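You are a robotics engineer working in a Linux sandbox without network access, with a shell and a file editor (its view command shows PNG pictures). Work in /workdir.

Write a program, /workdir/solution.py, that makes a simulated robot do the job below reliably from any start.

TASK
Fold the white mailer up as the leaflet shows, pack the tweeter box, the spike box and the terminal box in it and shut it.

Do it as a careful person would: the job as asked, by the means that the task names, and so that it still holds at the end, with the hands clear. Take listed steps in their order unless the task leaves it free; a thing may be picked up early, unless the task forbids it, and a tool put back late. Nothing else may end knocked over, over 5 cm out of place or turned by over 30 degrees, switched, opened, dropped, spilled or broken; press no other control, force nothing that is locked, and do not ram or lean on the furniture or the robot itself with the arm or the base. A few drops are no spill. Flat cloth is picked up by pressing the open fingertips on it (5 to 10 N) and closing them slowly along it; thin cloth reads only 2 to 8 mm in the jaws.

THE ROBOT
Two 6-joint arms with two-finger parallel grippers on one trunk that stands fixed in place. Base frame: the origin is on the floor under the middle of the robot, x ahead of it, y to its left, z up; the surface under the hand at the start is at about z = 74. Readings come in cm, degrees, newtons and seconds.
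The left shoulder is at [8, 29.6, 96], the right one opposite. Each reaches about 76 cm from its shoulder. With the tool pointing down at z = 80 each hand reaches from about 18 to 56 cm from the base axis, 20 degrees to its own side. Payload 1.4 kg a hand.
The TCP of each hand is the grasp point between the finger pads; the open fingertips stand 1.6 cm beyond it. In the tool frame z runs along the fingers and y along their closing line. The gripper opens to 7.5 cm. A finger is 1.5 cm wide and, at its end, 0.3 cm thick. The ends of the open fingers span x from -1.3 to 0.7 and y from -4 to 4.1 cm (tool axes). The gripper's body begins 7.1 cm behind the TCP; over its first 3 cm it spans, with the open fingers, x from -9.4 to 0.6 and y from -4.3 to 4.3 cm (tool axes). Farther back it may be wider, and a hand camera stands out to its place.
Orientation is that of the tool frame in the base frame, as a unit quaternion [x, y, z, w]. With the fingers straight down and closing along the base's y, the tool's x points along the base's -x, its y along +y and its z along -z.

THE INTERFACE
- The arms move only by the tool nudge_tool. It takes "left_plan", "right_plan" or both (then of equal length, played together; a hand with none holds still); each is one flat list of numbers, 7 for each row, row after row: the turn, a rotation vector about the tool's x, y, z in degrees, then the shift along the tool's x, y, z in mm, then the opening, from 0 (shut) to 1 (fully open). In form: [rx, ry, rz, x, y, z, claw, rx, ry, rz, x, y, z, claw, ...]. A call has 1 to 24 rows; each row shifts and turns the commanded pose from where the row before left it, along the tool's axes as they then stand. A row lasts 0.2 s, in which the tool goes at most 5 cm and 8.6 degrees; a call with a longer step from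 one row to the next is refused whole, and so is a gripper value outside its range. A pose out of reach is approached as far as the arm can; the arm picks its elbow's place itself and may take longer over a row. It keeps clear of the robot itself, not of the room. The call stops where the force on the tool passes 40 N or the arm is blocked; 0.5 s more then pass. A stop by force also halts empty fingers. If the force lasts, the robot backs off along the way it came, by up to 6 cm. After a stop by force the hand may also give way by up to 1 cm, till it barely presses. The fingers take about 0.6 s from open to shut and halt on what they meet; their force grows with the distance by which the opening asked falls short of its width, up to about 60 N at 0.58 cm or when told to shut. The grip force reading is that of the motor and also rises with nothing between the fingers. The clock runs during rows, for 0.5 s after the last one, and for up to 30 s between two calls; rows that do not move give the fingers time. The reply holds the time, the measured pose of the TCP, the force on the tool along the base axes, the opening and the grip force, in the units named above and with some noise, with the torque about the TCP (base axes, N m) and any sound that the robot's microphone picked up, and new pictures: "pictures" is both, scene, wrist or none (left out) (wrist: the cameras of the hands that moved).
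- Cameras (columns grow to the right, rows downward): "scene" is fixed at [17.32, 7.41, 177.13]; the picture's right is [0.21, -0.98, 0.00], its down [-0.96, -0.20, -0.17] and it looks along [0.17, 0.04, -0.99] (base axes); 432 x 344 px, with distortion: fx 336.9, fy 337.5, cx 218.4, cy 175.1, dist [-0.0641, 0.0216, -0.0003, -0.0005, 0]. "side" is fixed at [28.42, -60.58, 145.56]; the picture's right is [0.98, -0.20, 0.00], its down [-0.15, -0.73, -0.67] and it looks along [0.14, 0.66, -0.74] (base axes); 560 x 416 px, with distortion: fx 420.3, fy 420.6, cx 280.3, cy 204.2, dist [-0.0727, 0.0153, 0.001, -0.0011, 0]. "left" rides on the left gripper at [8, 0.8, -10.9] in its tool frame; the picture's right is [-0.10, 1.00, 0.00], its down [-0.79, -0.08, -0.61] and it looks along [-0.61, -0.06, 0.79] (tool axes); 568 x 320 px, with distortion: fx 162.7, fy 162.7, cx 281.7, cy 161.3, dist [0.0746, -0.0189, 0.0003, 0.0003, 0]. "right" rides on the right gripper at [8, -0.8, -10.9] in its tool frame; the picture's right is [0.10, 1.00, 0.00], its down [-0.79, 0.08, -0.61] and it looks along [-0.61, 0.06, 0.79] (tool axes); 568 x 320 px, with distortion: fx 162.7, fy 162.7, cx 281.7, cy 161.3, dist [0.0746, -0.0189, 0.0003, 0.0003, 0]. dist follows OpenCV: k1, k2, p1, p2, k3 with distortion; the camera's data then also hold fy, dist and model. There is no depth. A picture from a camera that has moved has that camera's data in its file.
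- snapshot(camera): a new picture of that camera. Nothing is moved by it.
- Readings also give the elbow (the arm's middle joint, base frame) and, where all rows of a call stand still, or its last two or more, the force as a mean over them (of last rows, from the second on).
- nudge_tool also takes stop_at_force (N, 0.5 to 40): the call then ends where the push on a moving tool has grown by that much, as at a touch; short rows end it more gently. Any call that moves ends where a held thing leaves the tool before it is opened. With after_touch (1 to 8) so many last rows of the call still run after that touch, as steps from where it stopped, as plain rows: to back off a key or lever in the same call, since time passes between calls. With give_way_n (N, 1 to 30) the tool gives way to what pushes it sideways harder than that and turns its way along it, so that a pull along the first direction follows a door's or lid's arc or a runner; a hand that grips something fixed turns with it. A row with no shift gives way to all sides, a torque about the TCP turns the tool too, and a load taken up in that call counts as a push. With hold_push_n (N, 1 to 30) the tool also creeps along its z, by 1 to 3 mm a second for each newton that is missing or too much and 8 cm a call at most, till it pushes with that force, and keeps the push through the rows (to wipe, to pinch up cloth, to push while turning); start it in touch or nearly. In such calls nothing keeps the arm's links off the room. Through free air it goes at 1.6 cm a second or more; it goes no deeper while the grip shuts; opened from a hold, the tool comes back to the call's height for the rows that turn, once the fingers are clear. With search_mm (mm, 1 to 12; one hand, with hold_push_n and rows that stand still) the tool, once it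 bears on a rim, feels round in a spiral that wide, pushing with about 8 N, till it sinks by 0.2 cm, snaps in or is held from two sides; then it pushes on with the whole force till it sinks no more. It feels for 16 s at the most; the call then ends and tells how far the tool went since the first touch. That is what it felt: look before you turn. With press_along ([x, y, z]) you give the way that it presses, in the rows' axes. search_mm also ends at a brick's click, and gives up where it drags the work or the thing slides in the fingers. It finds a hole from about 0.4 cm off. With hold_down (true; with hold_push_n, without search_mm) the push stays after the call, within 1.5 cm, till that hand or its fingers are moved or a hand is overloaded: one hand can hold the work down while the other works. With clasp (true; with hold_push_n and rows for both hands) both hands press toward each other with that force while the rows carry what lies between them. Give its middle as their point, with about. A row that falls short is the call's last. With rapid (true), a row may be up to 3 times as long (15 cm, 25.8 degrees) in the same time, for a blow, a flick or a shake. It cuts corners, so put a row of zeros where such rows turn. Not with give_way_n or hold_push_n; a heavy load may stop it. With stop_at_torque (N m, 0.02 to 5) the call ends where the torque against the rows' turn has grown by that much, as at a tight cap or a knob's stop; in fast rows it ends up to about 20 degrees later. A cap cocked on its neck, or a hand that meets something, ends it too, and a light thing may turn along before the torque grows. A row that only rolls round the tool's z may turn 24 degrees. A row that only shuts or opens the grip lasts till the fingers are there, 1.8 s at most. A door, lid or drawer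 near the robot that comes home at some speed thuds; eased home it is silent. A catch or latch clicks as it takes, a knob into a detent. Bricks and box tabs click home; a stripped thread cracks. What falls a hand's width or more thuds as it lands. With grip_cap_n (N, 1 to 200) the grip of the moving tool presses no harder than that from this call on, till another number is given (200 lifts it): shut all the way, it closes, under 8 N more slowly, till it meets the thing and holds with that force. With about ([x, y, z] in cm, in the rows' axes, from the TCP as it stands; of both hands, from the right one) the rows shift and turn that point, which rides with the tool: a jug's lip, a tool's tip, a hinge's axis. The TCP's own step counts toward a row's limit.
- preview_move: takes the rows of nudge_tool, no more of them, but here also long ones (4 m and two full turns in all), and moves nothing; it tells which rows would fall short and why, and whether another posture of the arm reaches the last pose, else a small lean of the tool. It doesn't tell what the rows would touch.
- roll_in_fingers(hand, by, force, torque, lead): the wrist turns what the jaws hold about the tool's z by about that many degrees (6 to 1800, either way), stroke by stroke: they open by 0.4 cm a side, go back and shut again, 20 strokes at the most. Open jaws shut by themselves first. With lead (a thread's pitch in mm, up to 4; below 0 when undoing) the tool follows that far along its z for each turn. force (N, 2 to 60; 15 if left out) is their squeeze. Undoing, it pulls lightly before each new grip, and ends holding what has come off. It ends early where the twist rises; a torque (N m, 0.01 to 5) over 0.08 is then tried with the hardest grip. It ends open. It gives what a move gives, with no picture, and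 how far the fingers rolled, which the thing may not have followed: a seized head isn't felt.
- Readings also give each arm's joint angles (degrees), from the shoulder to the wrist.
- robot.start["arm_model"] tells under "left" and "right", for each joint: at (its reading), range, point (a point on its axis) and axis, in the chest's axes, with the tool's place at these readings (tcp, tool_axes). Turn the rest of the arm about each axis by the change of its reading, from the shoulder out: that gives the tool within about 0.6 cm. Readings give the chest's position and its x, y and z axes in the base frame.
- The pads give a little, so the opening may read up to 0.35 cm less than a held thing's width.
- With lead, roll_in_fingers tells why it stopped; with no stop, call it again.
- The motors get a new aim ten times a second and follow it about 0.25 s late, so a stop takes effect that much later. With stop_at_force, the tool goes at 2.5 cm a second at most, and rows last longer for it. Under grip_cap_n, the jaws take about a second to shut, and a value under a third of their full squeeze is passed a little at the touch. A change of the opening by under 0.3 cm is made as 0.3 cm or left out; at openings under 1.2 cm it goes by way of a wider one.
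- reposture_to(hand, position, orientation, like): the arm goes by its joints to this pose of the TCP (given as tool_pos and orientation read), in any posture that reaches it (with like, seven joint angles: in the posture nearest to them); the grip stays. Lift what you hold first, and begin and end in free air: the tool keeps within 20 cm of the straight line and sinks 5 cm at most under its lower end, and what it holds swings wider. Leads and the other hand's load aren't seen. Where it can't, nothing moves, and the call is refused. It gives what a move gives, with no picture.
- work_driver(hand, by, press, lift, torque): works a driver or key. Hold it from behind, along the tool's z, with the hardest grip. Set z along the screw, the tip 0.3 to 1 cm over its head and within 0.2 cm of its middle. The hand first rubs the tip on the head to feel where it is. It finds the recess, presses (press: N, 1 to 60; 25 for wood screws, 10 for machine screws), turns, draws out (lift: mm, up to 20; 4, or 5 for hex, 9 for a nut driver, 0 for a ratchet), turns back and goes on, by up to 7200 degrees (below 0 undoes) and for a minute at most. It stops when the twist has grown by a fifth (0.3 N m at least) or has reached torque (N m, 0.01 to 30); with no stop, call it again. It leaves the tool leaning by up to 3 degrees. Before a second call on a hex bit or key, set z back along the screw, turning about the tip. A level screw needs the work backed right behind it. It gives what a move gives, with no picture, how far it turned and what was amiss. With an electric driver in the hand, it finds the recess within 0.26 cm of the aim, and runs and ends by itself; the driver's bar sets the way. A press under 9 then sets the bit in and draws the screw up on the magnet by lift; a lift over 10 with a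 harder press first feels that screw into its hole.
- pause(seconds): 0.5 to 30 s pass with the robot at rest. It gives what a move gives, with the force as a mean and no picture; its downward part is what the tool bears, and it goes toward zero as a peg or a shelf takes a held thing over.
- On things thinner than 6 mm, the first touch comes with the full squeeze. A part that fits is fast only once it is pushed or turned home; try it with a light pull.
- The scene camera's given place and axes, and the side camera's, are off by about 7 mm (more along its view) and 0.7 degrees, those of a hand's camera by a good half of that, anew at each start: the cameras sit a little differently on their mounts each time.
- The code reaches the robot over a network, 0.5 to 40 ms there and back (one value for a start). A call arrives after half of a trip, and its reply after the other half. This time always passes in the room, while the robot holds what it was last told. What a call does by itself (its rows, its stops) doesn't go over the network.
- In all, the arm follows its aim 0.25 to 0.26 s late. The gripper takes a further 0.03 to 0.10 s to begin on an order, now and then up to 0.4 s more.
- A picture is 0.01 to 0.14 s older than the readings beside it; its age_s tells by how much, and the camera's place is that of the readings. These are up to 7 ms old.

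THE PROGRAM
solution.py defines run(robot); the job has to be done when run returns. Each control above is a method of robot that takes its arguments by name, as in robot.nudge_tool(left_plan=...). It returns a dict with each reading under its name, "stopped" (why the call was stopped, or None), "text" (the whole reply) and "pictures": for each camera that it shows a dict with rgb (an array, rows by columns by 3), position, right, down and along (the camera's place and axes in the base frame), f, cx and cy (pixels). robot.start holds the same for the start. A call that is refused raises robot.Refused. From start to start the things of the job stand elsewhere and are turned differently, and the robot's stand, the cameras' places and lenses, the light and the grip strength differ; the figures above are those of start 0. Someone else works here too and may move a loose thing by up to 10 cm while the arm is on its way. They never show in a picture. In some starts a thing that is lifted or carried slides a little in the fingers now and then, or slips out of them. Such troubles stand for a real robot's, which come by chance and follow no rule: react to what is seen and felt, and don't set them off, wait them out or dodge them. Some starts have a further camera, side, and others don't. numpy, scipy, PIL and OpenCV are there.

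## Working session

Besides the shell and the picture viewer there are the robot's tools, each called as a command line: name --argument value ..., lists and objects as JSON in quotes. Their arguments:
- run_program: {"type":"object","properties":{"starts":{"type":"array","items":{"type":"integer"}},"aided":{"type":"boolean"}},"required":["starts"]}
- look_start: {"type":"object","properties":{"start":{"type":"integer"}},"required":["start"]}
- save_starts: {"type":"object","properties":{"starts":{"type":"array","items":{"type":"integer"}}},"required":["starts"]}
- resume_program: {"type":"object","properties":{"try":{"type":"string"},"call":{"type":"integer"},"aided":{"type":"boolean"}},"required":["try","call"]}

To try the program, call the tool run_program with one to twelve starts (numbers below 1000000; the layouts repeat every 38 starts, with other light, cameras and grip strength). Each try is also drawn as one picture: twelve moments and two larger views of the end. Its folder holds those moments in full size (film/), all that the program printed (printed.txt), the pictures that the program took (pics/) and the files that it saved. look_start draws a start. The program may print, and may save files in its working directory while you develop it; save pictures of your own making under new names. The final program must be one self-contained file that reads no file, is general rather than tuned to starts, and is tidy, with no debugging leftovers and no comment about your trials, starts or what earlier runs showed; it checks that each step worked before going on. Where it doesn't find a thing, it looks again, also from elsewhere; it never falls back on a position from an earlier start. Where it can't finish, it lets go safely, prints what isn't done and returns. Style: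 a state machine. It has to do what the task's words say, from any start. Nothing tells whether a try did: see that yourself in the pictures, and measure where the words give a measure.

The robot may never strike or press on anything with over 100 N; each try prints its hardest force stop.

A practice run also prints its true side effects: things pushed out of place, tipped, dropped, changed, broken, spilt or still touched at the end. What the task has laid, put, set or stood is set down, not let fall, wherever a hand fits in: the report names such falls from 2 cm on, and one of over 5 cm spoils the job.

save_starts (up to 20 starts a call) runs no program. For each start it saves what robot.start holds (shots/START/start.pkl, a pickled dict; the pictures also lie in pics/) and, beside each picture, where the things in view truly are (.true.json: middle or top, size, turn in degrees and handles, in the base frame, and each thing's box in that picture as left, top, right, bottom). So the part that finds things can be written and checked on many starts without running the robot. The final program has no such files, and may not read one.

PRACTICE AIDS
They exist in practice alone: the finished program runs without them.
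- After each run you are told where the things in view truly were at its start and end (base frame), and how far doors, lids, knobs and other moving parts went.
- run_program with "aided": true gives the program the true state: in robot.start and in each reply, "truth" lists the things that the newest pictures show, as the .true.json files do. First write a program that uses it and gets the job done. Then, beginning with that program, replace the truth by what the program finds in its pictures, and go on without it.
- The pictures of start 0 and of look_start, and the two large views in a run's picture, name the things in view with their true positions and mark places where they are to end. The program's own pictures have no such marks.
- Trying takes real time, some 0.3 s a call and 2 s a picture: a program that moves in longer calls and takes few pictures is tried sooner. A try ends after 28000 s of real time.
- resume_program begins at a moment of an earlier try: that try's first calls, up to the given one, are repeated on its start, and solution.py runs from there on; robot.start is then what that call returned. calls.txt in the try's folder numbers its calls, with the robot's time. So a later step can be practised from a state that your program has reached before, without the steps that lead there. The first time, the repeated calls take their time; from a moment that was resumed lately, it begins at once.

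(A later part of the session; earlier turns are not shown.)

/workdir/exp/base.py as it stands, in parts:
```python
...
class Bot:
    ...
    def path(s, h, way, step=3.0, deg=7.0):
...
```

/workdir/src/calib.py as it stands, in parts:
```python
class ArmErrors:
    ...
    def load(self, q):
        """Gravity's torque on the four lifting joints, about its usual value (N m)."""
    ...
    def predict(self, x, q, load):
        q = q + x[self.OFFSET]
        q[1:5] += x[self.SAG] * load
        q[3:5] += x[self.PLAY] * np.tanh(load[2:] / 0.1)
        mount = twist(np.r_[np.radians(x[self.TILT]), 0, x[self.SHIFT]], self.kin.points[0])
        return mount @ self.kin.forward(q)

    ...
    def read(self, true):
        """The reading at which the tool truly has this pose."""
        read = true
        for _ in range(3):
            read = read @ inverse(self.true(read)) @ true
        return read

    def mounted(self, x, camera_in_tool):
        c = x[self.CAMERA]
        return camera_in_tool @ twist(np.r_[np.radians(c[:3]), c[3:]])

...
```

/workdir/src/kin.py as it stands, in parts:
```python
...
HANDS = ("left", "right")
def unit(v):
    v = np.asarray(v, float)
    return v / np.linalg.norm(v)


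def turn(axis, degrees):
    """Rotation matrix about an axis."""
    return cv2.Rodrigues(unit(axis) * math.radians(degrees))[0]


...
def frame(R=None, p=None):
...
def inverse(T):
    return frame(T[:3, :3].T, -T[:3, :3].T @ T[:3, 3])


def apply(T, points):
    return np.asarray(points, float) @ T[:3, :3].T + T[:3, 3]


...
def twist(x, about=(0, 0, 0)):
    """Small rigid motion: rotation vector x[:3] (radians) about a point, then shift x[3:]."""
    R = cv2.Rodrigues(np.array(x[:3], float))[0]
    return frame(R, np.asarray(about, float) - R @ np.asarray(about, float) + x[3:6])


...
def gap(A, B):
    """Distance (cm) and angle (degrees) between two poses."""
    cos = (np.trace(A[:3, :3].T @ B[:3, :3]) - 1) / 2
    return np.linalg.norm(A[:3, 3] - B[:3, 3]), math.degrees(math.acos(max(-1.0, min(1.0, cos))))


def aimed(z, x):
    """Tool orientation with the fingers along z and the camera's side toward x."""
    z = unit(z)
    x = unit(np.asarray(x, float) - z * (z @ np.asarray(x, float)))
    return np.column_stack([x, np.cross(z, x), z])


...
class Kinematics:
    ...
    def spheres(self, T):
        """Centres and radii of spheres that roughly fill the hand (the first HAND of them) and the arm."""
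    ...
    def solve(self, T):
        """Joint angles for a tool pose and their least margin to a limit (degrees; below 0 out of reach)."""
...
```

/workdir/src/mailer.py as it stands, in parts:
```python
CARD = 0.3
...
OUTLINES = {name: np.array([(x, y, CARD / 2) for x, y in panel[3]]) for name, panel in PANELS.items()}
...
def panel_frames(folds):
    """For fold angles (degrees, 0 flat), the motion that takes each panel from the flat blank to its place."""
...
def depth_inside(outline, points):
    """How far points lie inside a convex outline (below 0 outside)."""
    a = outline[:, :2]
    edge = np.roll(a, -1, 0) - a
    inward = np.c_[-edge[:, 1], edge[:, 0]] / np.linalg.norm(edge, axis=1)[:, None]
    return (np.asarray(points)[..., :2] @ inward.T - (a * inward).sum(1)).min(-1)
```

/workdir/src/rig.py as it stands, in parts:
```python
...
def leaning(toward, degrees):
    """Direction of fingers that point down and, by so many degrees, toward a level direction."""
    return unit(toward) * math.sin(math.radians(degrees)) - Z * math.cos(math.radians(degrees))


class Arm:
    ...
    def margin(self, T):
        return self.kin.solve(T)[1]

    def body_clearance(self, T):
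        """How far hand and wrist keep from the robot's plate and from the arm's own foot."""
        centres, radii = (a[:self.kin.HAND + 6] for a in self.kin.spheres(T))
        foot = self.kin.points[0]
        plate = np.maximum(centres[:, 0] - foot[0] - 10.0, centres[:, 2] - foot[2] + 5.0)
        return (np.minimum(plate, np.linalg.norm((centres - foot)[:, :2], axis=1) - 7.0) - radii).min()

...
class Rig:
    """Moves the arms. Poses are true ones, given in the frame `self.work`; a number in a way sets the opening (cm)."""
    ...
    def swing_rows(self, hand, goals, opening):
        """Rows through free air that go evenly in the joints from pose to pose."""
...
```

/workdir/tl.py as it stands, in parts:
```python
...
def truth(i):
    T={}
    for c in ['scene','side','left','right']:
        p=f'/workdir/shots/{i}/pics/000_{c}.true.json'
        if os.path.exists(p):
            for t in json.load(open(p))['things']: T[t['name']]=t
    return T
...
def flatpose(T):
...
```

View /workdir/tmp/a.png

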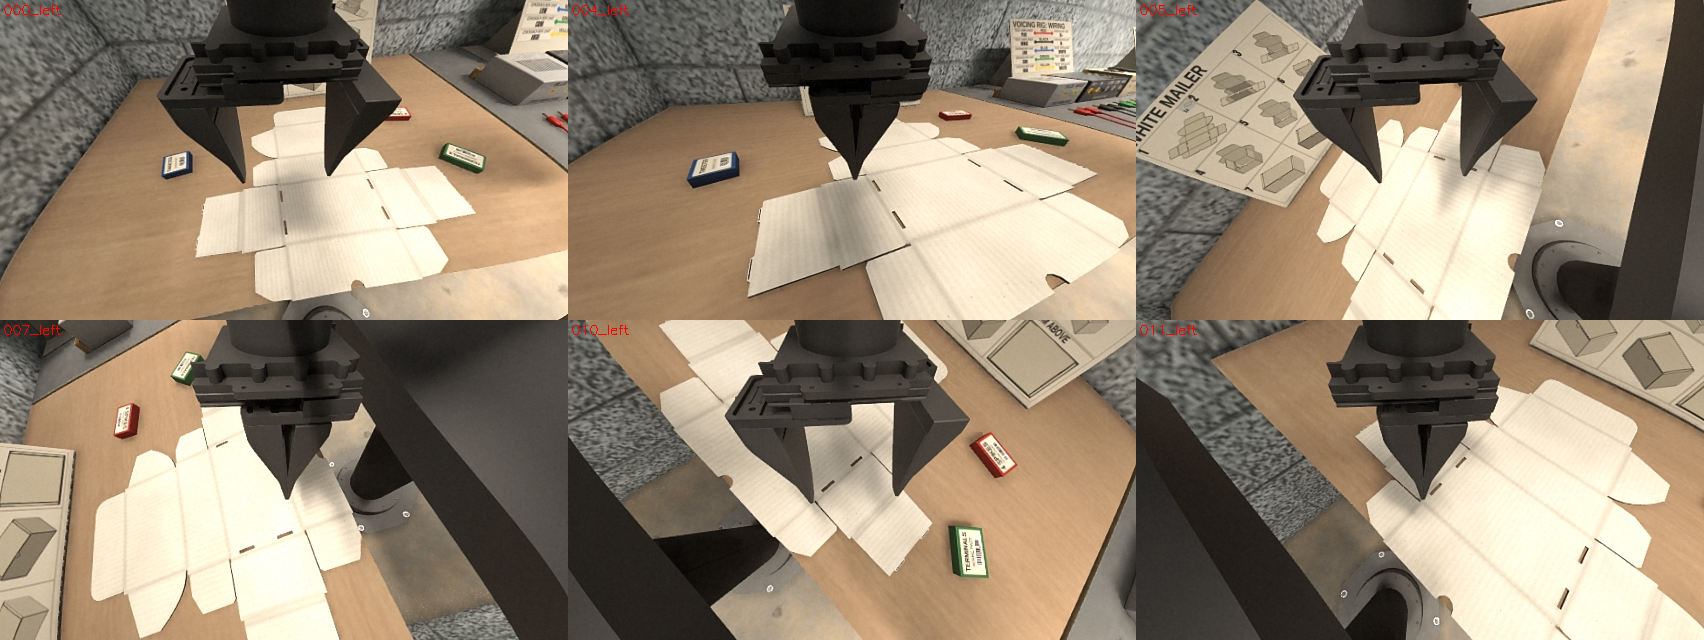

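```bash
cd /workdir; cat > src/view.py <<'E'


TABLE = 74.0
ROBOT_PLATE = np.array([[-12.0, -47.0, 83.5], [17.0, 47.0, 89.5]])


def grid(xs, ys, z):
    return np.stack(np.meshgrid(xs, ys, [z], indexing="ij"), -1)[:, :, 0].astype(float)


def level(x, y, yaw):
    return frame(turn(Z, yaw), [x, y, TABLE])


def yaw_of(T):
    return math.degrees(math.atan2(T[1, 0], T[0, 0]))


def crosses_block(eye, points, block):
    """Whether the lines from the eye to the points pass through a block (its lowest and highest corner)."""
    ray = points - eye
    t = (np.asarray(block)[:, None] - eye) / np.where(np.abs(ray) < 1e-9, 1e-9, ray)
    return np.maximum(t.min(0).max(-1), 0.0) < np.minimum(t.max(0).min(-1), 1.0)


def gripper_blocks(opening):
    inner, wide = opening / 2 - 0.2, max(4.8, opening / 2 + 3.1)
    fingers = [[(back, s * inner, z0), (0.7, s * (inner + thick), z1)]
               for s in (-1, 1) for back, thick, z0, z1 in ((-2.2, 1.3, 0.3, 1.9), (-4.0, 2.2, -1.3, 0.3), (-8.5, 3.1, -6, -1.3))]
    return fingers + [[(-9.4, -wide, -9.2), (0.9, wide, -4.6)], [(-7.6, -3.4, -17), (-1.0, 3.4, -9)]]


class View:
    """A picture, the camera's pose, and the parts of the robot that stand in its way."""
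    CONTRAST = 0.3

    def __init__(self, picture):
        self.focal = np.array([picture["f"], picture.get("fy", picture["f"])], float)
        self.centre = np.array([picture["cx"], picture["cy"]], float)
        self.lens = np.array(picture.get("dist", np.zeros(5)), float)
        axes = np.array([picture["right"], picture["down"], picture["along"]], float).T
        self.given = self.pose = frame(Rot.from_matrix(axes).as_matrix(), picture["position"])
        self.rgb = np.asarray(picture["rgb"], np.float32) + 4
        self.size = np.array(self.rgb.shape[1::-1])
        self.blocks, self.spheres = [(np.eye(4), ROBOT_PLATE)], []
        self.wood = np.array([0.37, 0.03])

    def project(self, points, pose=None):
        pose = self.pose if pose is None else pose
        p = (points - pose[:3, 3]) @ pose[:3, :3]
        x, y = (p[..., k] / np.maximum(p[..., 2], 0.5) for k in (0, 1))
        k1, k2, p1, p2, k3 = self.lens
        r = np.minimum(x * x + y * y, 4.2)
        scale = 1 + r * (k1 + r * (k2 + r * k3))
        return np.stack([x * scale + 2 * p1 * x * y + p2 * (r + 2 * x * x),
                         y * scale + 2 * p2 * x * y + p1 * (r + 2 * y * y)], -1) * self.focal + self.centre

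    def sees(self, points):
        """Which points lie in the picture and are not hidden by the robot."""
        shape, points, eye = points.shape[:-1], points.reshape(-1, 3), self.pose[:3, 3]
        pixels, ray = self.project(points), points - eye
        seen = (ray @ self.pose[:3, 2] > 1) & (pixels > 1).all(1) & (pixels < self.size - 2).all(1)
        for T, block in self.blocks:
            seen &= ~crosses_block(apply(inverse(T), eye), apply(inverse(T), points), block)
        for centres, radii in self.spheres:
            v, length = centres - eye, np.linalg.norm(ray, axis=1, keepdims=True)
            along = ray @ v.T / length
            seen &= ~(((v * v).sum(1) - along ** 2 < radii ** 2) & (along > 0) & (along < length)).any(1)
        return seen.reshape(shape)

    def sample(self, pixels, image=None):
        image = self.rgb if image is None else image
        flat = pixels.reshape(-1, pixels.shape[-2], 2).astype(np.float32)
        values = cv2.remap(image, flat, None, cv2.INTER_LINEAR, borderMode=cv2.BORDER_REPLICATE)
        return values.reshape(pixels.shape[:-1] + image.shape[2:])

    def tint(self, rgb):
        """How much redder and how much greener than the table's wood colours are."""
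        r, g, b = np.moveaxis(np.log(rgb), -1, 0)
        return r - b - self.wood[0], 2 * g - r - b - self.wood[1]

    def balance(self):
        """Takes the colour of the wood, as this camera shows it, from the picture."""
        points = grid(np.arange(34, 59, 1.0), np.arange(-40, 56, 1.0), TABLE)
        rgb = self.sample(self.project(points))[self.sees(points)]
        red, green = self.tint(rgb[(rgb.max(1) > 60) & (rgb.max(1) < 255)])
        near = (np.abs(red) < 0.18) & (np.abs(green) < 0.12)
        if near.sum() > 100:
            near &= red > np.percentile(red[near], 80) - 0.08
            self.wood = self.wood + [np.median(red[near]), np.median(green[near])]

    def materials(self, points):
        """How much what is seen at the points looks like wood and like card (both 0 where they are hidden)."""
        rgb, seen = self.sample(self.project(points)), self.sees(points)
        red, green = self.tint(rgb)
        light = rgb.max(-1)
        glare = light > 257
        wood = seen & (light > 45) & (red > np.where(glare, -0.22, -0.12)) & (red < 0.22) & (np.abs(green) < np.where(glare, 0.25, 0.11))
        card = seen & (light > 95) & ~wood & (red < -0.17) & (red > -0.55) & (np.abs(green) < 0.14)
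        return wood.astype(np.float32), card.astype(np.float32)
E
cat > src/outline.py <<'E'


def edge_samples(step=0.6):
    """Points along the panels' edges, the way out of the panel at each, and the panel's number."""
    points, outs, owners = [], [], []
    for number, outline in enumerate(OUTLINES.values()):
        for a, b in zip(outline, np.roll(outline, -1, 0)):
            n = int(np.linalg.norm(b - a) / step)
            for p in np.linspace(a, b, n + 1)[1:-1]:
                notch, tab = p[1] < -13 and abs(p[0]) < 1.4, abs(p[0]) > 25.2 and 1.8 < abs(p[1]) < 4.5
                if not notch and not tab:
                    points.append(p)
                    outs.append(np.cross(unit(b - a), Z))
                    owners.append(number)
    return np.array(points), np.array(outs), np.array(owners)


EDGES, EDGE_OUTS, EDGE_OWNERS = edge_samples()


def placed(pose, folds):
    return np.array([pose @ F for F in panel_frames(folds).values()])


def carried(frames, owners, points):
    return np.einsum("nij,nj->ni", frames[owners, :3, :3], points) + frames[owners, :3, 3]


def card_on_sight(frames, eye, points, owners=None):
    """Along the line from the eye through each point: how far before it (cm) lies the first panel, other than its own."""
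    first = np.full(len(points), -np.inf)
    for number, (F, outline) in enumerate(zip(frames, OUTLINES.values())):
        e, p = apply(inverse(F), eye), apply(inverse(F), points)
        ray = p - e
        t = (math.copysign(CARD / 2, e[2]) + CARD / 2 - e[2]) / np.where(np.abs(ray[:, 2]) < 1e-9, 1e-9, ray[:, 2])
        hit = (t > 0) & (depth_inside(outline, e + t[:, None] * ray) > -0.1) & (owners != number)
        first = np.where(hit, np.maximum(first, (1 - t) * np.linalg.norm(ray, axis=1)), first)
    return first


def silhouette(view, frames):
    """The edges of the card that this view sees against other things: their panels, points on these, and ways out."""
    eye = view.pose[:3, 3]
    centres = carried(frames, EDGE_OWNERS, EDGES)
    sight = (eye - centres) / np.linalg.norm(eye - centres, axis=1)[:, None]
    facing = (sight * frames[EDGE_OWNERS, :3, 2]).sum(1)
    local = EDGES + np.outer(np.sign(facing), Z) * CARD / 2
    points = carried(frames, EDGE_OWNERS, local)
    out = carried(frames, EDGE_OWNERS, local + EDGE_OUTS) - points
    along = np.cross(out, frames[EDGE_OWNERS, :3, 2])
    across = np.cross(along, sight)
    across *= (np.sign((across * out).sum(1)) / (np.linalg.norm(across, axis=1) + 1e-9))[:, None]
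    free = np.isinf(card_on_sight(frames, eye, points + 0.6 * across, EDGE_OWNERS))
    backed = np.isfinite(card_on_sight(frames, eye, points - 0.5 * across))
    keep = free & backed & view.sees(points)
    return EDGE_OWNERS[keep], local[keep], along[keep], across[keep]


def find_edges(view, points, along, across, reach):
    """Seeks the step from card to wood up to `reach` pixels from each point; gives where, across which line, and which."""
    pixels = view.project(points)
    tangent = view.project(points + 0.1 * along) - pixels
    normals = np.c_[tangent[:, 1], -tangent[:, 0]] / (np.linalg.norm(tangent, axis=1)[:, None] + 1e-9)
    normals *= np.sign((normals * (view.project(points + 0.1 * across) - pixels)).sum(1))[:, None]
    steps = np.arange(-reach - 3, reach + 3.1, 0.5)
    rgb = view.sample(pixels[:, None] + normals[:, None] * steps[:, None])
    red, blue = view.tint(rgb)[0], rgb[..., 2]
    fits = (red[:, 12:] - red[:, :-12] > 0.11) & (red[:, :-12] < -0.13) & (rgb[:, 12:, 0] > 0.45 * rgb[:, :-12, 0])
    strength = (blue[:, 4:-8] - blue[:, 8:-4]) * fits
    best = strength.argmax(1)[:, None]
    peak = np.take_along_axis(strength, best, 1)
    weight = np.clip(strength - 0.5 * peak, 0, None) * (np.abs(np.arange(strength.shape[1]) - best) <= 3)
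    offset = (weight * steps[6:-6]).sum(1) / (weight.sum(1) + 1e-9)
    return pixels + normals * offset[:, None], normals, peak[:, 0] > 10


def fit_to_edges(views, model, spread, reaches):
    """Finds the numbers x for which model(x), the panels' frames and the views' poses, matches the pictures.

    Gives x, the information about it, and the share of the expected outline that was found in its place."""
    x, spread = np.zeros(len(spread)), np.asarray(spread, float)
    for reach in reaches:
        frames, poses = model(x)
        matches, expected = [], 0
        for view, pose in zip(views, poses):
            view.pose = pose
            owners, local, along, across = silhouette(view, frames)
            expected += len(owners)
            if len(owners):
                targets, normals, found = find_edges(view, carried(frames, owners, local), along, across, reach)
                matches.append((owners[found], local[found], targets[found], normals[found]))
            else:
                matches.append((owners, local, np.zeros((0, 2)), np.zeros((0, 2))))
        scale = max(0.5, reach / 8)

        def misfit(x):
            frames, poses = model(x)
            return np.concatenate([((view.project(carried(frames, owners, local), pose) - targets) * normals).sum(1) / scale
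                                   for view, pose, (owners, local, targets, normals) in zip(views, poses, matches)] + [x / spread / 3])

        result = least_squares(misfit, x, loss="cauchy", x_scale=spread, max_nfev=12, diff_step=None)
        x = result.x
    for view, pose in zip(views, model(x)[1]):
        view.pose = pose
    return x, result.jac.T @ result.jac, (np.abs(result.fun[:-len(x)]) * scale < 1.2).sum() / max(expected, 1)


def blank_template(yaw, size=41):
    """The flat blank from above, in cells of 1 cm: above 0 on the card and below 0 in a band round it."""
    cells = np.arange(-size, size + 1.0)
    points = grid(cells, cells, 0) @ turn(Z, yaw)
    inside = (np.max([depth_inside(outline, points) for outline in OUTLINES.values()], 0) > -0.2).astype(np.uint8)
    band = cv2.dilate(inside, np.ones((9, 9), np.uint8)) - inside
    return inside.astype(np.float32) - 1.5 * band


def search_blank(views, xs, ys, yaws):
    """The pose, among the given whole centimetres and turns, at which the flat blank best matches the views."""
    points = grid(np.arange(xs[0] - 41, xs[1] + 42), np.arange(ys[0] - 41, ys[1] + 42), TABLE + CARD)
    wood, card = np.sum([view.materials(points) for view in views], 0)
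    evidence = np.clip(card - wood, -1, 1)
    scores = np.array([cv2.matchTemplate(evidence, blank_template(yaw), cv2.TM_CCORR) for yaw in yaws])
    k, i, j = np.unravel_index(scores.argmax(), scores.shape)
    return level(xs[0] + i, ys[0] + j, yaws[k])


def fit_camera(view, blank, reaches):
    """Sets a view's pose from the outline of the flat blank; gives the information about it and the share found."""
    start, frames = view.pose, placed(blank, {})
    return fit_to_edges([view], lambda x: (frames, [start @ twist(x)]), [0.05] * 3 + [2.0] * 3, reaches)[1:]


def fit_mailer(views, pose, folds, free, reaches):
    """Refines the mailer's place on the table and the folds named in `free` (with how far each may be off)."""
    poses = [view.pose for view in views]

    def state(x):
        return pose @ frame(turn(Z, x[2]), [x[0], x[1], 0]), {**folds, **{name: folds.get(name, 0) + a for name, a in zip(free, x[3:])}}

    x, _, share = fit_to_edges(views, lambda x: (placed(*state(x)), poses), [1.5, 1.5, 4.0, *free.values()], reaches)
    return (*state(x), share)
E
cat > tmp/t1.py <<'E'
import sys,time; sys.path[:0]=['/workdir']
import tl
for f in 'kin calib mailer view outline rig'.split(): exec(open(f'/workdir/src/{f}.py').read())
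np.set_printoptions(precision=2,suppress=True,linewidth=170)
for i in range(38):
    s=tl.start(i); x,y,a=tl.flatpose(tl.truth(i)); M=level(x,y,np.degrees(a)); A={h:Arm(h,s,frame(None,[0,0,96])) for h in HANDS}
    V={}
    for c,p in s['pictures'].items():
        v=View(p)
        for h,arm in A.items():
            ce,r=arm.kin.spheres(arm.reading); k=13*(h==c); v.spheres.append((ce[k:],r[k:]+1))
            if h==c: v.blocks+=[(arm.reading,b) for b in gripper_blocks(arm.opening)]
        v.balance(); V[c]=v
    t=time.time(); B=search_blank([V['scene']],(15,65),(-30,35),np.arange(0,360,4)); t1=time.time()-t
    B2,_,sh=fit_mailer([V['scene']],B,{}, {},(8,4,3)); D=inverse(M)@B2
    o='%2d %.1fs d %s %.1f share %.2f'%(i,t1,(B2-M)[:2,3],yaw_of(D),sh)
    for h in HANDS:
        v=V[h]; I,sh=fit_camera(v,M,(22,14,8,4,3)); D=inverse(v.given)@v.pose; o+=' | %s %.2f sd %.2f d %.1f %.1f'%(h[0],sh,np.sqrt(np.diag(np.linalg.inv(I)))[3:].max(),*gap(v.given,v.pose))
    print(o)
E
python3 tmp/t1.py
```

```text
Traceback (most recent call last):
  File "/workdir/tmp/t1.py", line 14, in <module>
    t=time.time(); B=search_blank([V['scene']],(15,65),(-30,35),np.arange(0,360,4)); t1=time.time()-t
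                     ~~~~~~~~~~~~^^^^^^^^^^^^^^^^^^^^^^^^^^^^^^^^^^^^^^^^^^^^^^^^^^
  File "<string>", line 122, in search_blank
cv2.error: OpenCV(4.12.0) /io/opencv/modules/imgproc/src/templmatch.cpp:1168: error: (-215:Assertion failed) (depth == CV_8U || depth == CV_32F) && type == _templ.type() && _img.dims() <= 2 in function 'matchTemplate'
```

```bash
cd /workdir; sed -i 's/return inside.astype(np.float32) - 1.5 \* band/return (inside - 1.5 * band).astype(np.float32)/; s/, max_nfev=12, diff_step=None)/, max_nfev=12)/' src/outline.py; python3 tmp/t1.py
```

```text
 0 0.7s d [-0.9   1.17] 0.1 share 0.95 | l 1.00 sd 0.11 d 0.8 3.1 | r 0.99 sd 0.08 d 0.7 3.8
 1 0.7s d [ 0.23 -1.03] 0.8 share 0.71 | l 0.72 sd 0.13 d 0.9 4.0 | r 0.72 sd 0.24 d 1.0 4.2
 2 0.8s d [-0.71 -0.06] 0.2 share 0.92 | l 0.90 sd 0.12 d 1.5 3.7 | r 0.96 sd 0.09 d 0.4 0.7
 3 0.8s d [-0.27  1.16] 0.3 share 1.00 | l 1.00 sd 0.13 d 1.2 3.3 | r 1.00 sd 0.08 d 1.1 2.8
 4 0.7s d [0.7  1.18] -0.0 share 0.89 | l 1.00 sd 0.12 d 0.4 2.6 | r 0.95 sd 0.11 d 0.8 4.8
 5 0.8s d [ 1.13 -0.16] 0.0 share 0.65 | l 0.98 sd 0.13 d 0.8 2.8 | r 0.97 sd 0.09 d 0.6 2.4
 6 0.8s d [1.87 0.97] -0.2 share 0.81 | l 1.00 sd 0.21 d 1.8 4.2 | r 0.99 sd 0.09 d 0.8 2.9
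 7 0.7s d [ 0.16 -0.12] -0.5 share 0.61 | l 0.98 sd 0.12 d 0.7 3.6 | r 0.99 sd 0.08 d 1.0 6.1
 8 0.8s d [-0.66  0.41] 0.2 share 0.89 | l 0.98 sd 0.11 d 0.2 2.9 | r 0.95 sd 0.07 d 1.5 5.9
 9 0.7s d [ 0.16 -0.08] 0.5 share 0.97 | l 1.00 sd 0.11 d 0.9 1.8 | r 0.97 sd 0.11 d 0.8 2.0
10 0.9s d [-0.17  0.39] 0.1 share 0.97 | l 1.00 sd 0.08 d 1.5 3.7 | r 0.94 sd 0.12 d 1.0 6.4
11 0.8s d [-0.91 -1.19] 0.2 share 0.96 | l 1.00 sd 0.13 d 0.8 3.6 | r 0.99 sd 0.08 d 1.0 2.3
12 0.7s d [ 1.29 -0.86] 0.0 share 0.98 | l 1.00 sd 0.15 d 0.8 3.2 | r 1.00 sd 0.22 d 1.4 4.9
13 0.8s d [ 0.29 -0.5 ] -0.5 share 0.96 | l 0.95 sd 0.10 d 0.3 2.8 | r 0.99 sd 0.11 d 0.7 2.4
14 0.8s d [0.89 0.26] 0.5 share 0.81 | l 0.88 sd 0.17 d 0.3 1.3 | r 0.92 sd 0.10 d 1.2 2.8
15 0.8s d [1.95 1.16] 0.3 share 0.82 | l 0.99 sd 0.15 d 0.8 0.5 | r 0.99 sd 0.07 d 1.2 2.5
16 0.8s d [-0.13 -0.52] 0.4 share 0.99 | l 0.96 sd 0.09 d 1.5 2.6 | r 0.98 sd 0.11 d 1.0 4.2
17 0.8s d [-1.63  0.73] -0.0 share 0.99 | l 0.96 sd 0.14 d 0.7 2.7 | r 0.90 sd 0.12 d 1.7 3.9
18 0.8s d [-2.24  0.35] 0.9 share 0.88 | l 0.97 sd 0.07 d 1.4 4.3 | r 0.96 sd 0.11 d 1.5 5.2
19 0.7s d [-1.73  0.55] 0.2 share 0.96 | l 0.96 sd 0.10 d 0.4 4.6 | r 0.99 sd 0.09 d 0.9 1.0
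20 0.7s d [-0.89 -0.73] 0.1 share 0.96 | l 1.00 sd 0.10 d 1.0 2.0 | r 0.99 sd 0.13 d 1.1 5.7
21 0.7s d [-1.78  2.41] 0.0 share 0.93 | l 0.99 sd 0.12 d 0.7 2.9 | r 0.94 sd 0.08 d 1.4 3.1
22 0.7s d [ 0.4  -0.09] -0.3 share 0.87 | l 1.00 sd 0.10 d 1.1 3.2 | r 1.00 sd 0.10 d 0.8 3.4
23 0.7s d [0.76 0.62] 0.0 share 0.76 | l 0.62 sd 0.29 d 0.5 3.4 | r 0.91 sd 0.13 d 0.5 2.7
24 0.7s d [-1.09 -1.08] 0.3 share 1.00 | l 1.00 sd 0.09 d 1.3 4.9 | r 1.00 sd 0.07 d 0.4 1.9
25 0.7s d [-0.25 -0.11] 0.7 share 0.71 | l 1.00 sd 0.11 d 1.9 5.7 | r 0.99 sd 0.11 d 0.4 1.5
26 0.7s d [-0.89 -0.33] 0.2 share 0.92 | l 0.99 sd 0.12 d 0.5 3.6 | r 0.97 sd 0.08 d 0.3 1.9
27 0.7s d [-1.03  0.85] -0.2 share 0.91 | l 0.97 sd 0.14 d 0.9 4.6 | r 1.00 sd 0.10 d 0.5 3.0
28 0.7s d [0.26 0.3 ] 0.0 share 0.65 | l 0.88 sd 0.13 d 0.9 3.6 | r 0.99 sd 0.11 d 1.1 1.3
29 0.7s d [-1.45 -0.28] 0.5 share 0.99 | l 0.99 sd 0.10 d 0.8 2.1 | r 0.99 sd 0.13 d 0.7 2.5
30 0.8s d [ 0.2  -0.46] 0.1 share 0.90 | l 0.88 sd 0.14 d 1.4 2.1 | r 0.92 sd 0.11 d 0.4 1.4
31 0.8s d [ 1.39 -3.11] 0.2 share 0.70 | l 1.00 sd 0.14 d 1.2 1.4 | r 1.00 sd 0.13 d 0.8 3.0
32 0.7s d [-0.27 -0.49] 0.2 share 0.99 | l 0.98 sd 0.19 d 0.7 2.9 | r 1.00 sd 0.06 d 0.8 1.8
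33 0.7s d [-2.09  0.77] 0.1 share 0.98 | l 0.97 sd 0.17 d 0.8 3.0 | r 1.00 sd 0.11 d 1.0 5.8
34 0.7s d [1.61 1.15] 0.3 share 0.83 | l 0.72 sd 0.24 d 1.4 2.1 | r 0.81 sd 0.18 d 1.5 3.1
35 0.7s d [0.42 0.52] 0.1 share 0.94 | l 1.00 sd 0.09 d 1.3 1.5 | r 0.99 sd 0.08 d 0.9 4.2
36 0.7s d [-0.77 -1.64] 0.6 share 0.86 | l 0.96 sd 0.15 d 1.7 3.8 | r 1.00 sd 0.08 d 0.7 2.4
37 0.7s d [-1.41  2.15] -0.6 share 0.75 | l 0.84 sd 0.14 d 1.3 3.2 | r 0.81 sd 0.13 d 0.5 1.8
```

```bash
cd /workdir; cat > tmp/design.py <<'E'
import sys,time,pickle,glob; sys.path[:0]=['/workdir']
import tl
for f in 'kin calib mailer view outline rig'.split(): exec(open(f'/workdir/src/{f}.py').read())
np.set_printoptions(precision=2,suppress=True,linewidth=170)
s=tl.start(28); A={h:Arm(h,s,frame(None,[0,0,96])) for h in HANDS}; L=A['left']; E=L.errors
MIR=np.diag([1,-1,1,1.])
job=[]
for r in ('052','053','055','064','069','076','077'):
    f=open(glob.glob(f'runs/{r}*/log.pkl')[0],'rb')
    while True:
        try: e=pickle.load(f)
        except EOFError: break
        for h in HANDS:
            if e[h][4]:
                T=e[h][1] if h=='left' else MIR@e[h][1]@MIR
                if all(gap(T,J)[0]>5 or gap(T,J)[1]>12 for J in job): job.append(T)
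Q=np.array([L.kin.solve(T)[0] for T in job]); print(len(job)); print(np.percentile(Q,[0,10,50,90,100],axis=0)); print(L.kin.range.T)
pic=s['pictures']['left']; v=View(pic); CAM=inverse(L.reading)@v.given
def jac(T,cam):
    q=L.kin.solve(T)[0]; ld=E.load(q); f=lambda x:(E.predict(x,q,ld)@E.mounted(x,CAM) if cam else E.predict(x,q,ld))
    B=f(E.MEAN); J=[]
    for k in range(23):
        x=E.MEAN.copy(); x[k]+=.01; D=inverse(B)@f(x); J.append(np.r_[cv2.Rodrigues(D[:3,:3])[0].ravel(),D[:3,3]]/.01)
    return np.array(J).T
JJ=np.array([jac(T,0)[3:] for T in job]); W=np.einsum('nij,nik->jk',JJ,JJ)/len(job)
def pose(x,y,z,head,lean,roll): 
    R=turn(Z,head)@turn(Y,-lean)@turn(Z,-head)@turn(Z,roll)@aimed(-Z,-X); return frame(R,[x,y,z])
def safe(T):
    c,r=L.kin.spheres(T)
    return L.margin(T)>6 and L.body_clearance(T)>2.5 and (c[:,2]-r).min()>80 and (c[:,0]+r-.3*(c[:,2]-74)).max()<54 and (c[:,1]-r).min()>1.5 and (c[:,1]+r).max()<54
lay=[]
for i in (0,3,6,12,13,15,18,20,23,28):
    x,y,a=tl.flatpose(tl.truth(i)); M=level(x,y,np.degrees(a)); lay+=[M] if i%2 else [MIR@M@np.diag([-1,1,1,1.])]
NOISE=np.diag(np.r_[[np.radians(.12)]*3,[.05]*3]**2)
rng=np.random.default_rng(0); C=[]
while len(C)<700:
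    p=[rng.integers(28,52),rng.integers(0,34),rng.integers(82,102),15*rng.integers(-12,12),5*rng.integers(0,17),15*rng.integers(-12,12)]
    T=pose(*p)
    if not safe(T): continue
    v.pose=T@CAM; v.blocks=[(np.eye(4),ROBOT_PLATE)]+[(T,b) for b in gripper_blocks(0)]; I=[]; J=None
    for M in lay:
        fr=placed(M,{}); o,l,al,ac=silhouette(v,fr)
        P=carried(fr,o,l); m=P[:,0]>20
        if m.sum()<50: I.append(None); continue
        P,al=P[m],al[m]; u=v.project(P); t=v.project(P+.1*al)-u; n=np.c_[t[:,1],-t[:,0]]/np.linalg.norm(t,axis=1)[:,None]
        K=np.array([((v.project(P,v.pose@twist(np.eye(6)[k]*1e-4))-u)*n).sum(1)/1e-4 for k in range(6)]).T/1.2
        J=jac(T,1) if J is None else J
        I.append(J.T@np.linalg.inv(np.linalg.inv(K.T@K+np.eye(6)*1e-3)+NOISE)@J)
        if len(I)==3 and sum(i is None for i in I)>1: break
    if len(I)==len(lay) and sum(i is None for i in I)<=2: C.append((p,T,np.array([np.zeros((23,23)) if i is None else i for i in I])))
pickle.dump((C,W,job),open('tmp/design.pkl','wb'))
E
time python3 tmp/design.py
cat > tmp/design2.py <<'E'
exec(open('/workdir/tmp/design.py').read().split('job=[]')[0])
C,W,job=pickle.load(open('tmp/design.pkl','rb')); I=np.array([c[2] for c in C]); P0=np.diag(E.SPREAD**-2.)
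def cost(S): return np.sqrt(np.einsum('...ij,ji->...',np.linalg.inv(S),W)).mean(-1)
for N in (6,8,10,12):
    ch=[]
    for it in range(3*N):
        if len(ch)==N: ch.pop(0)
        S=P0+sum(I[k] for k in ch); c=cost(S+I); ch.append(int(c.argmin()))
    print(N,c.min())
    if N>=10:
        for k in ch: print(k,[int(a) for a in C[k][0]],L.kin.solve(C[k][1])[0].round())
        pickle.dump(ch,open(f'tmp/ch{N}.pkl','wb'))
E
python3 tmp/design2.py
```

```text
70
[[ -18.08  -11.77   38.43  -76.57   10.95 -112.35]
 [  -7.16   16.6    76.64   -3.93   21.93  -77.54]
 [   9.95   32.12  110.79   26.28   74.07   10.79]
 [  46.34   46.55  136.12   61.64  108.14   78.96]
 [  59.65   68.76  159.52   74.7   118.86  108.89]]
[[-148.  -88.    2.  -88.    2. -118.]
 [ 173.  118.  175.   88.  178.  118.]]
6 0.12133276917050603
8 0.10083066869476429
10 0.09011018743394883
109 [45, 6, 90, -60, 80, -135] [ 24.  28. 147. -72.  55. -82.]
465 [38, 12, 82, -135, 35, 45] [12. 52. 81. 68. 61. 51.]
436 [35, 23, 84, -60, 75, 30] [-20.  30. 147. -30.  18.  34.]
315 [43, 8, 86, -105, 40, -60] [ 19.  43.  77.  56.  50. -39.]
687 [34, 11, 90, -15, 75, -75] [ 57.   7. 163. -61. 130. -47.]
233 [29, 27, 88, 165, 20, -105] [ 18.  14. 115.  70.  89. -87.]
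460 [36, 27, 84, 30, 50, -135] [  34.   14.  159.  -20.  134. -112.]
324 [51, 18, 87, 45, 25, -30] [ 24.  48.  64.  58. 113.  -8.]
81 [36, 31, 85, -75, 60, -75] [ -25.   23.  120.   54.   32. -110.]
77 [38, 5, 97, -45, 45, 60] [ 27.  -3. 128.  12.  77.  92.]
12 0.08234770050664726
40 [37, 12, 82, -105, 55, -75] [ 12.  36. 105.  43.  35. -66.]
465 [38, 12, 82, -135, 35, 45] [12. 52. 81. 68. 61. 51.]
436 [35, 23, 84, -60, 75, 30] [-20.  30. 147. -30.  18.  34.]
335 [32, 23, 87, -90, 0, -135] [  24.    1.  129.   49.   90. -111.]
687 [34, 11, 90, -15, 75, -75] [ 57.   7. 163. -61. 130. -47.]
109 [45, 6, 90, -60, 80, -135] [ 24.  28. 147. -72.  55. -82.]
460 [36, 27, 84, 30, 50, -135] [  34.   14.  159.  -20.  134. -112.]
494 [42, 22, 84, 150, 15, -30] [ 16.  51.  67.  76.  94. -14.]
484 [48, 25, 87, -75, 55, -75] [ -8.  31.  99.  41.  36. -78.]
77 [38, 5, 97, -45, 45, 60] [ 27.  -3. 128.  12.  77.  92.]
449 [44, 33, 86, -30, 65, -60] [-17.  10. 151. -37.  48. -55.]
324 [51, 18, 87, 45, 25, -30] [ 24.  48.  64.  58. 113.  -8.]
real	1m20.526s
user	1m20.503s
sys	0m0.176s
```

```bash
cd /workdir; cat > tmp/design3.py <<'E'
exec(open('/workdir/tmp/design.py').read().split('job=[]')[0])
import itertools
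C,W,job=pickle.load(open('tmp/design.pkl','rb')); ch=pickle.load(open('tmp/ch12.pkl','rb'))
class R: start=s
g=Rig(R); E.x[:]=0
ASIDE=frame(turn(Z,35)@aimed(leaning(X,15),-X),[27,45,101]); print(L.kin.solve(ASIDE),L.body_clearance(ASIDE),[(c+r[:,None]).max(0) for c,r in [L.kin.spheres(ASIDE)]])
P=[ASIDE]+[C[k][1] for k in ch]; n=len(P); D=np.zeros((n,n))
for i in range(n):
    for j in range(n):
        if i==j: continue
        g.arms['left'].aim=P[i]; g.arms['left'].errors.x=np.zeros(23); rows=g.swing_rows('left',[P[j]],0); bad=0
        for T,_ in rows:
            c,r=L.kin.spheres(T)
            bad=max(bad,2-L.body_clearance(T),79-(c[:,2]-r).min(),(c[:,0]+r-.3*(c[:,2]-74)).max()-55,1.2-(c[:,1]-r).min(),(c[:,1]+r).max()-57,3-L.margin(T))
        D[i,j]=len(rows)+100*(bad>0)
best=None; rng=np.random.default_rng(0)
for t in range(300):
    o=[0]+list(rng.permutation(n-1)+1)+[0]; f=lambda o:sum(D[a,b] for a,b in zip(o,o[1:])); imp=True
    while imp:
        imp=False
        for i,j in itertools.combinations(range(1,n),2):
            p=o[:i]+o[i:j+1][::-1]+o[j+1:]
            if f(p)<f(o): o=p; imp=True
    if best is None or f(o)<f(best): best=o
print(f(best),[D[a,b] for a,b in zip(best,best[1:])]); print([tuple(int(a) for a in C[ch[k-1]][0]) for k in best[1:-1]])
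E
python3 tmp/design3.py
```

```text
(array([-35.54,  -6.94, 103.53,  68.43,  89.86,  -0.53]), np.float64(19.56713975884955)) 5.465972629556937 [array([ 35.75,  52.49, 129.85])]
111.0 [np.float64(10.0), np.float64(5.0), np.float64(14.0), np.float64(7.0), np.float64(11.0), np.float64(7.0), np.float64(7.0), np.float64(6.0), np.float64(5.0), np.float64(12.0), np.float64(7.0), np.float64(8.0), np.float64(12.0)]
[(42, 22, 84, 150, 15, -30), (51, 18, 87, 45, 25, -30), (36, 27, 84, 30, 50, -135), (32, 23, 87, -90, 0, -135), (45, 6, 90, -60, 80, -135), (34, 11, 90, -15, 75, -75), (44, 33, 86, -30, 65, -60), (48, 25, 87, -75, 55, -75), (37, 12, 82, -105, 55, -75), (35, 23, 84, -60, 75, 30), (38, 5, 97, -45, 45, 60), (38, 12, 82, -135, 35, 45)]
```

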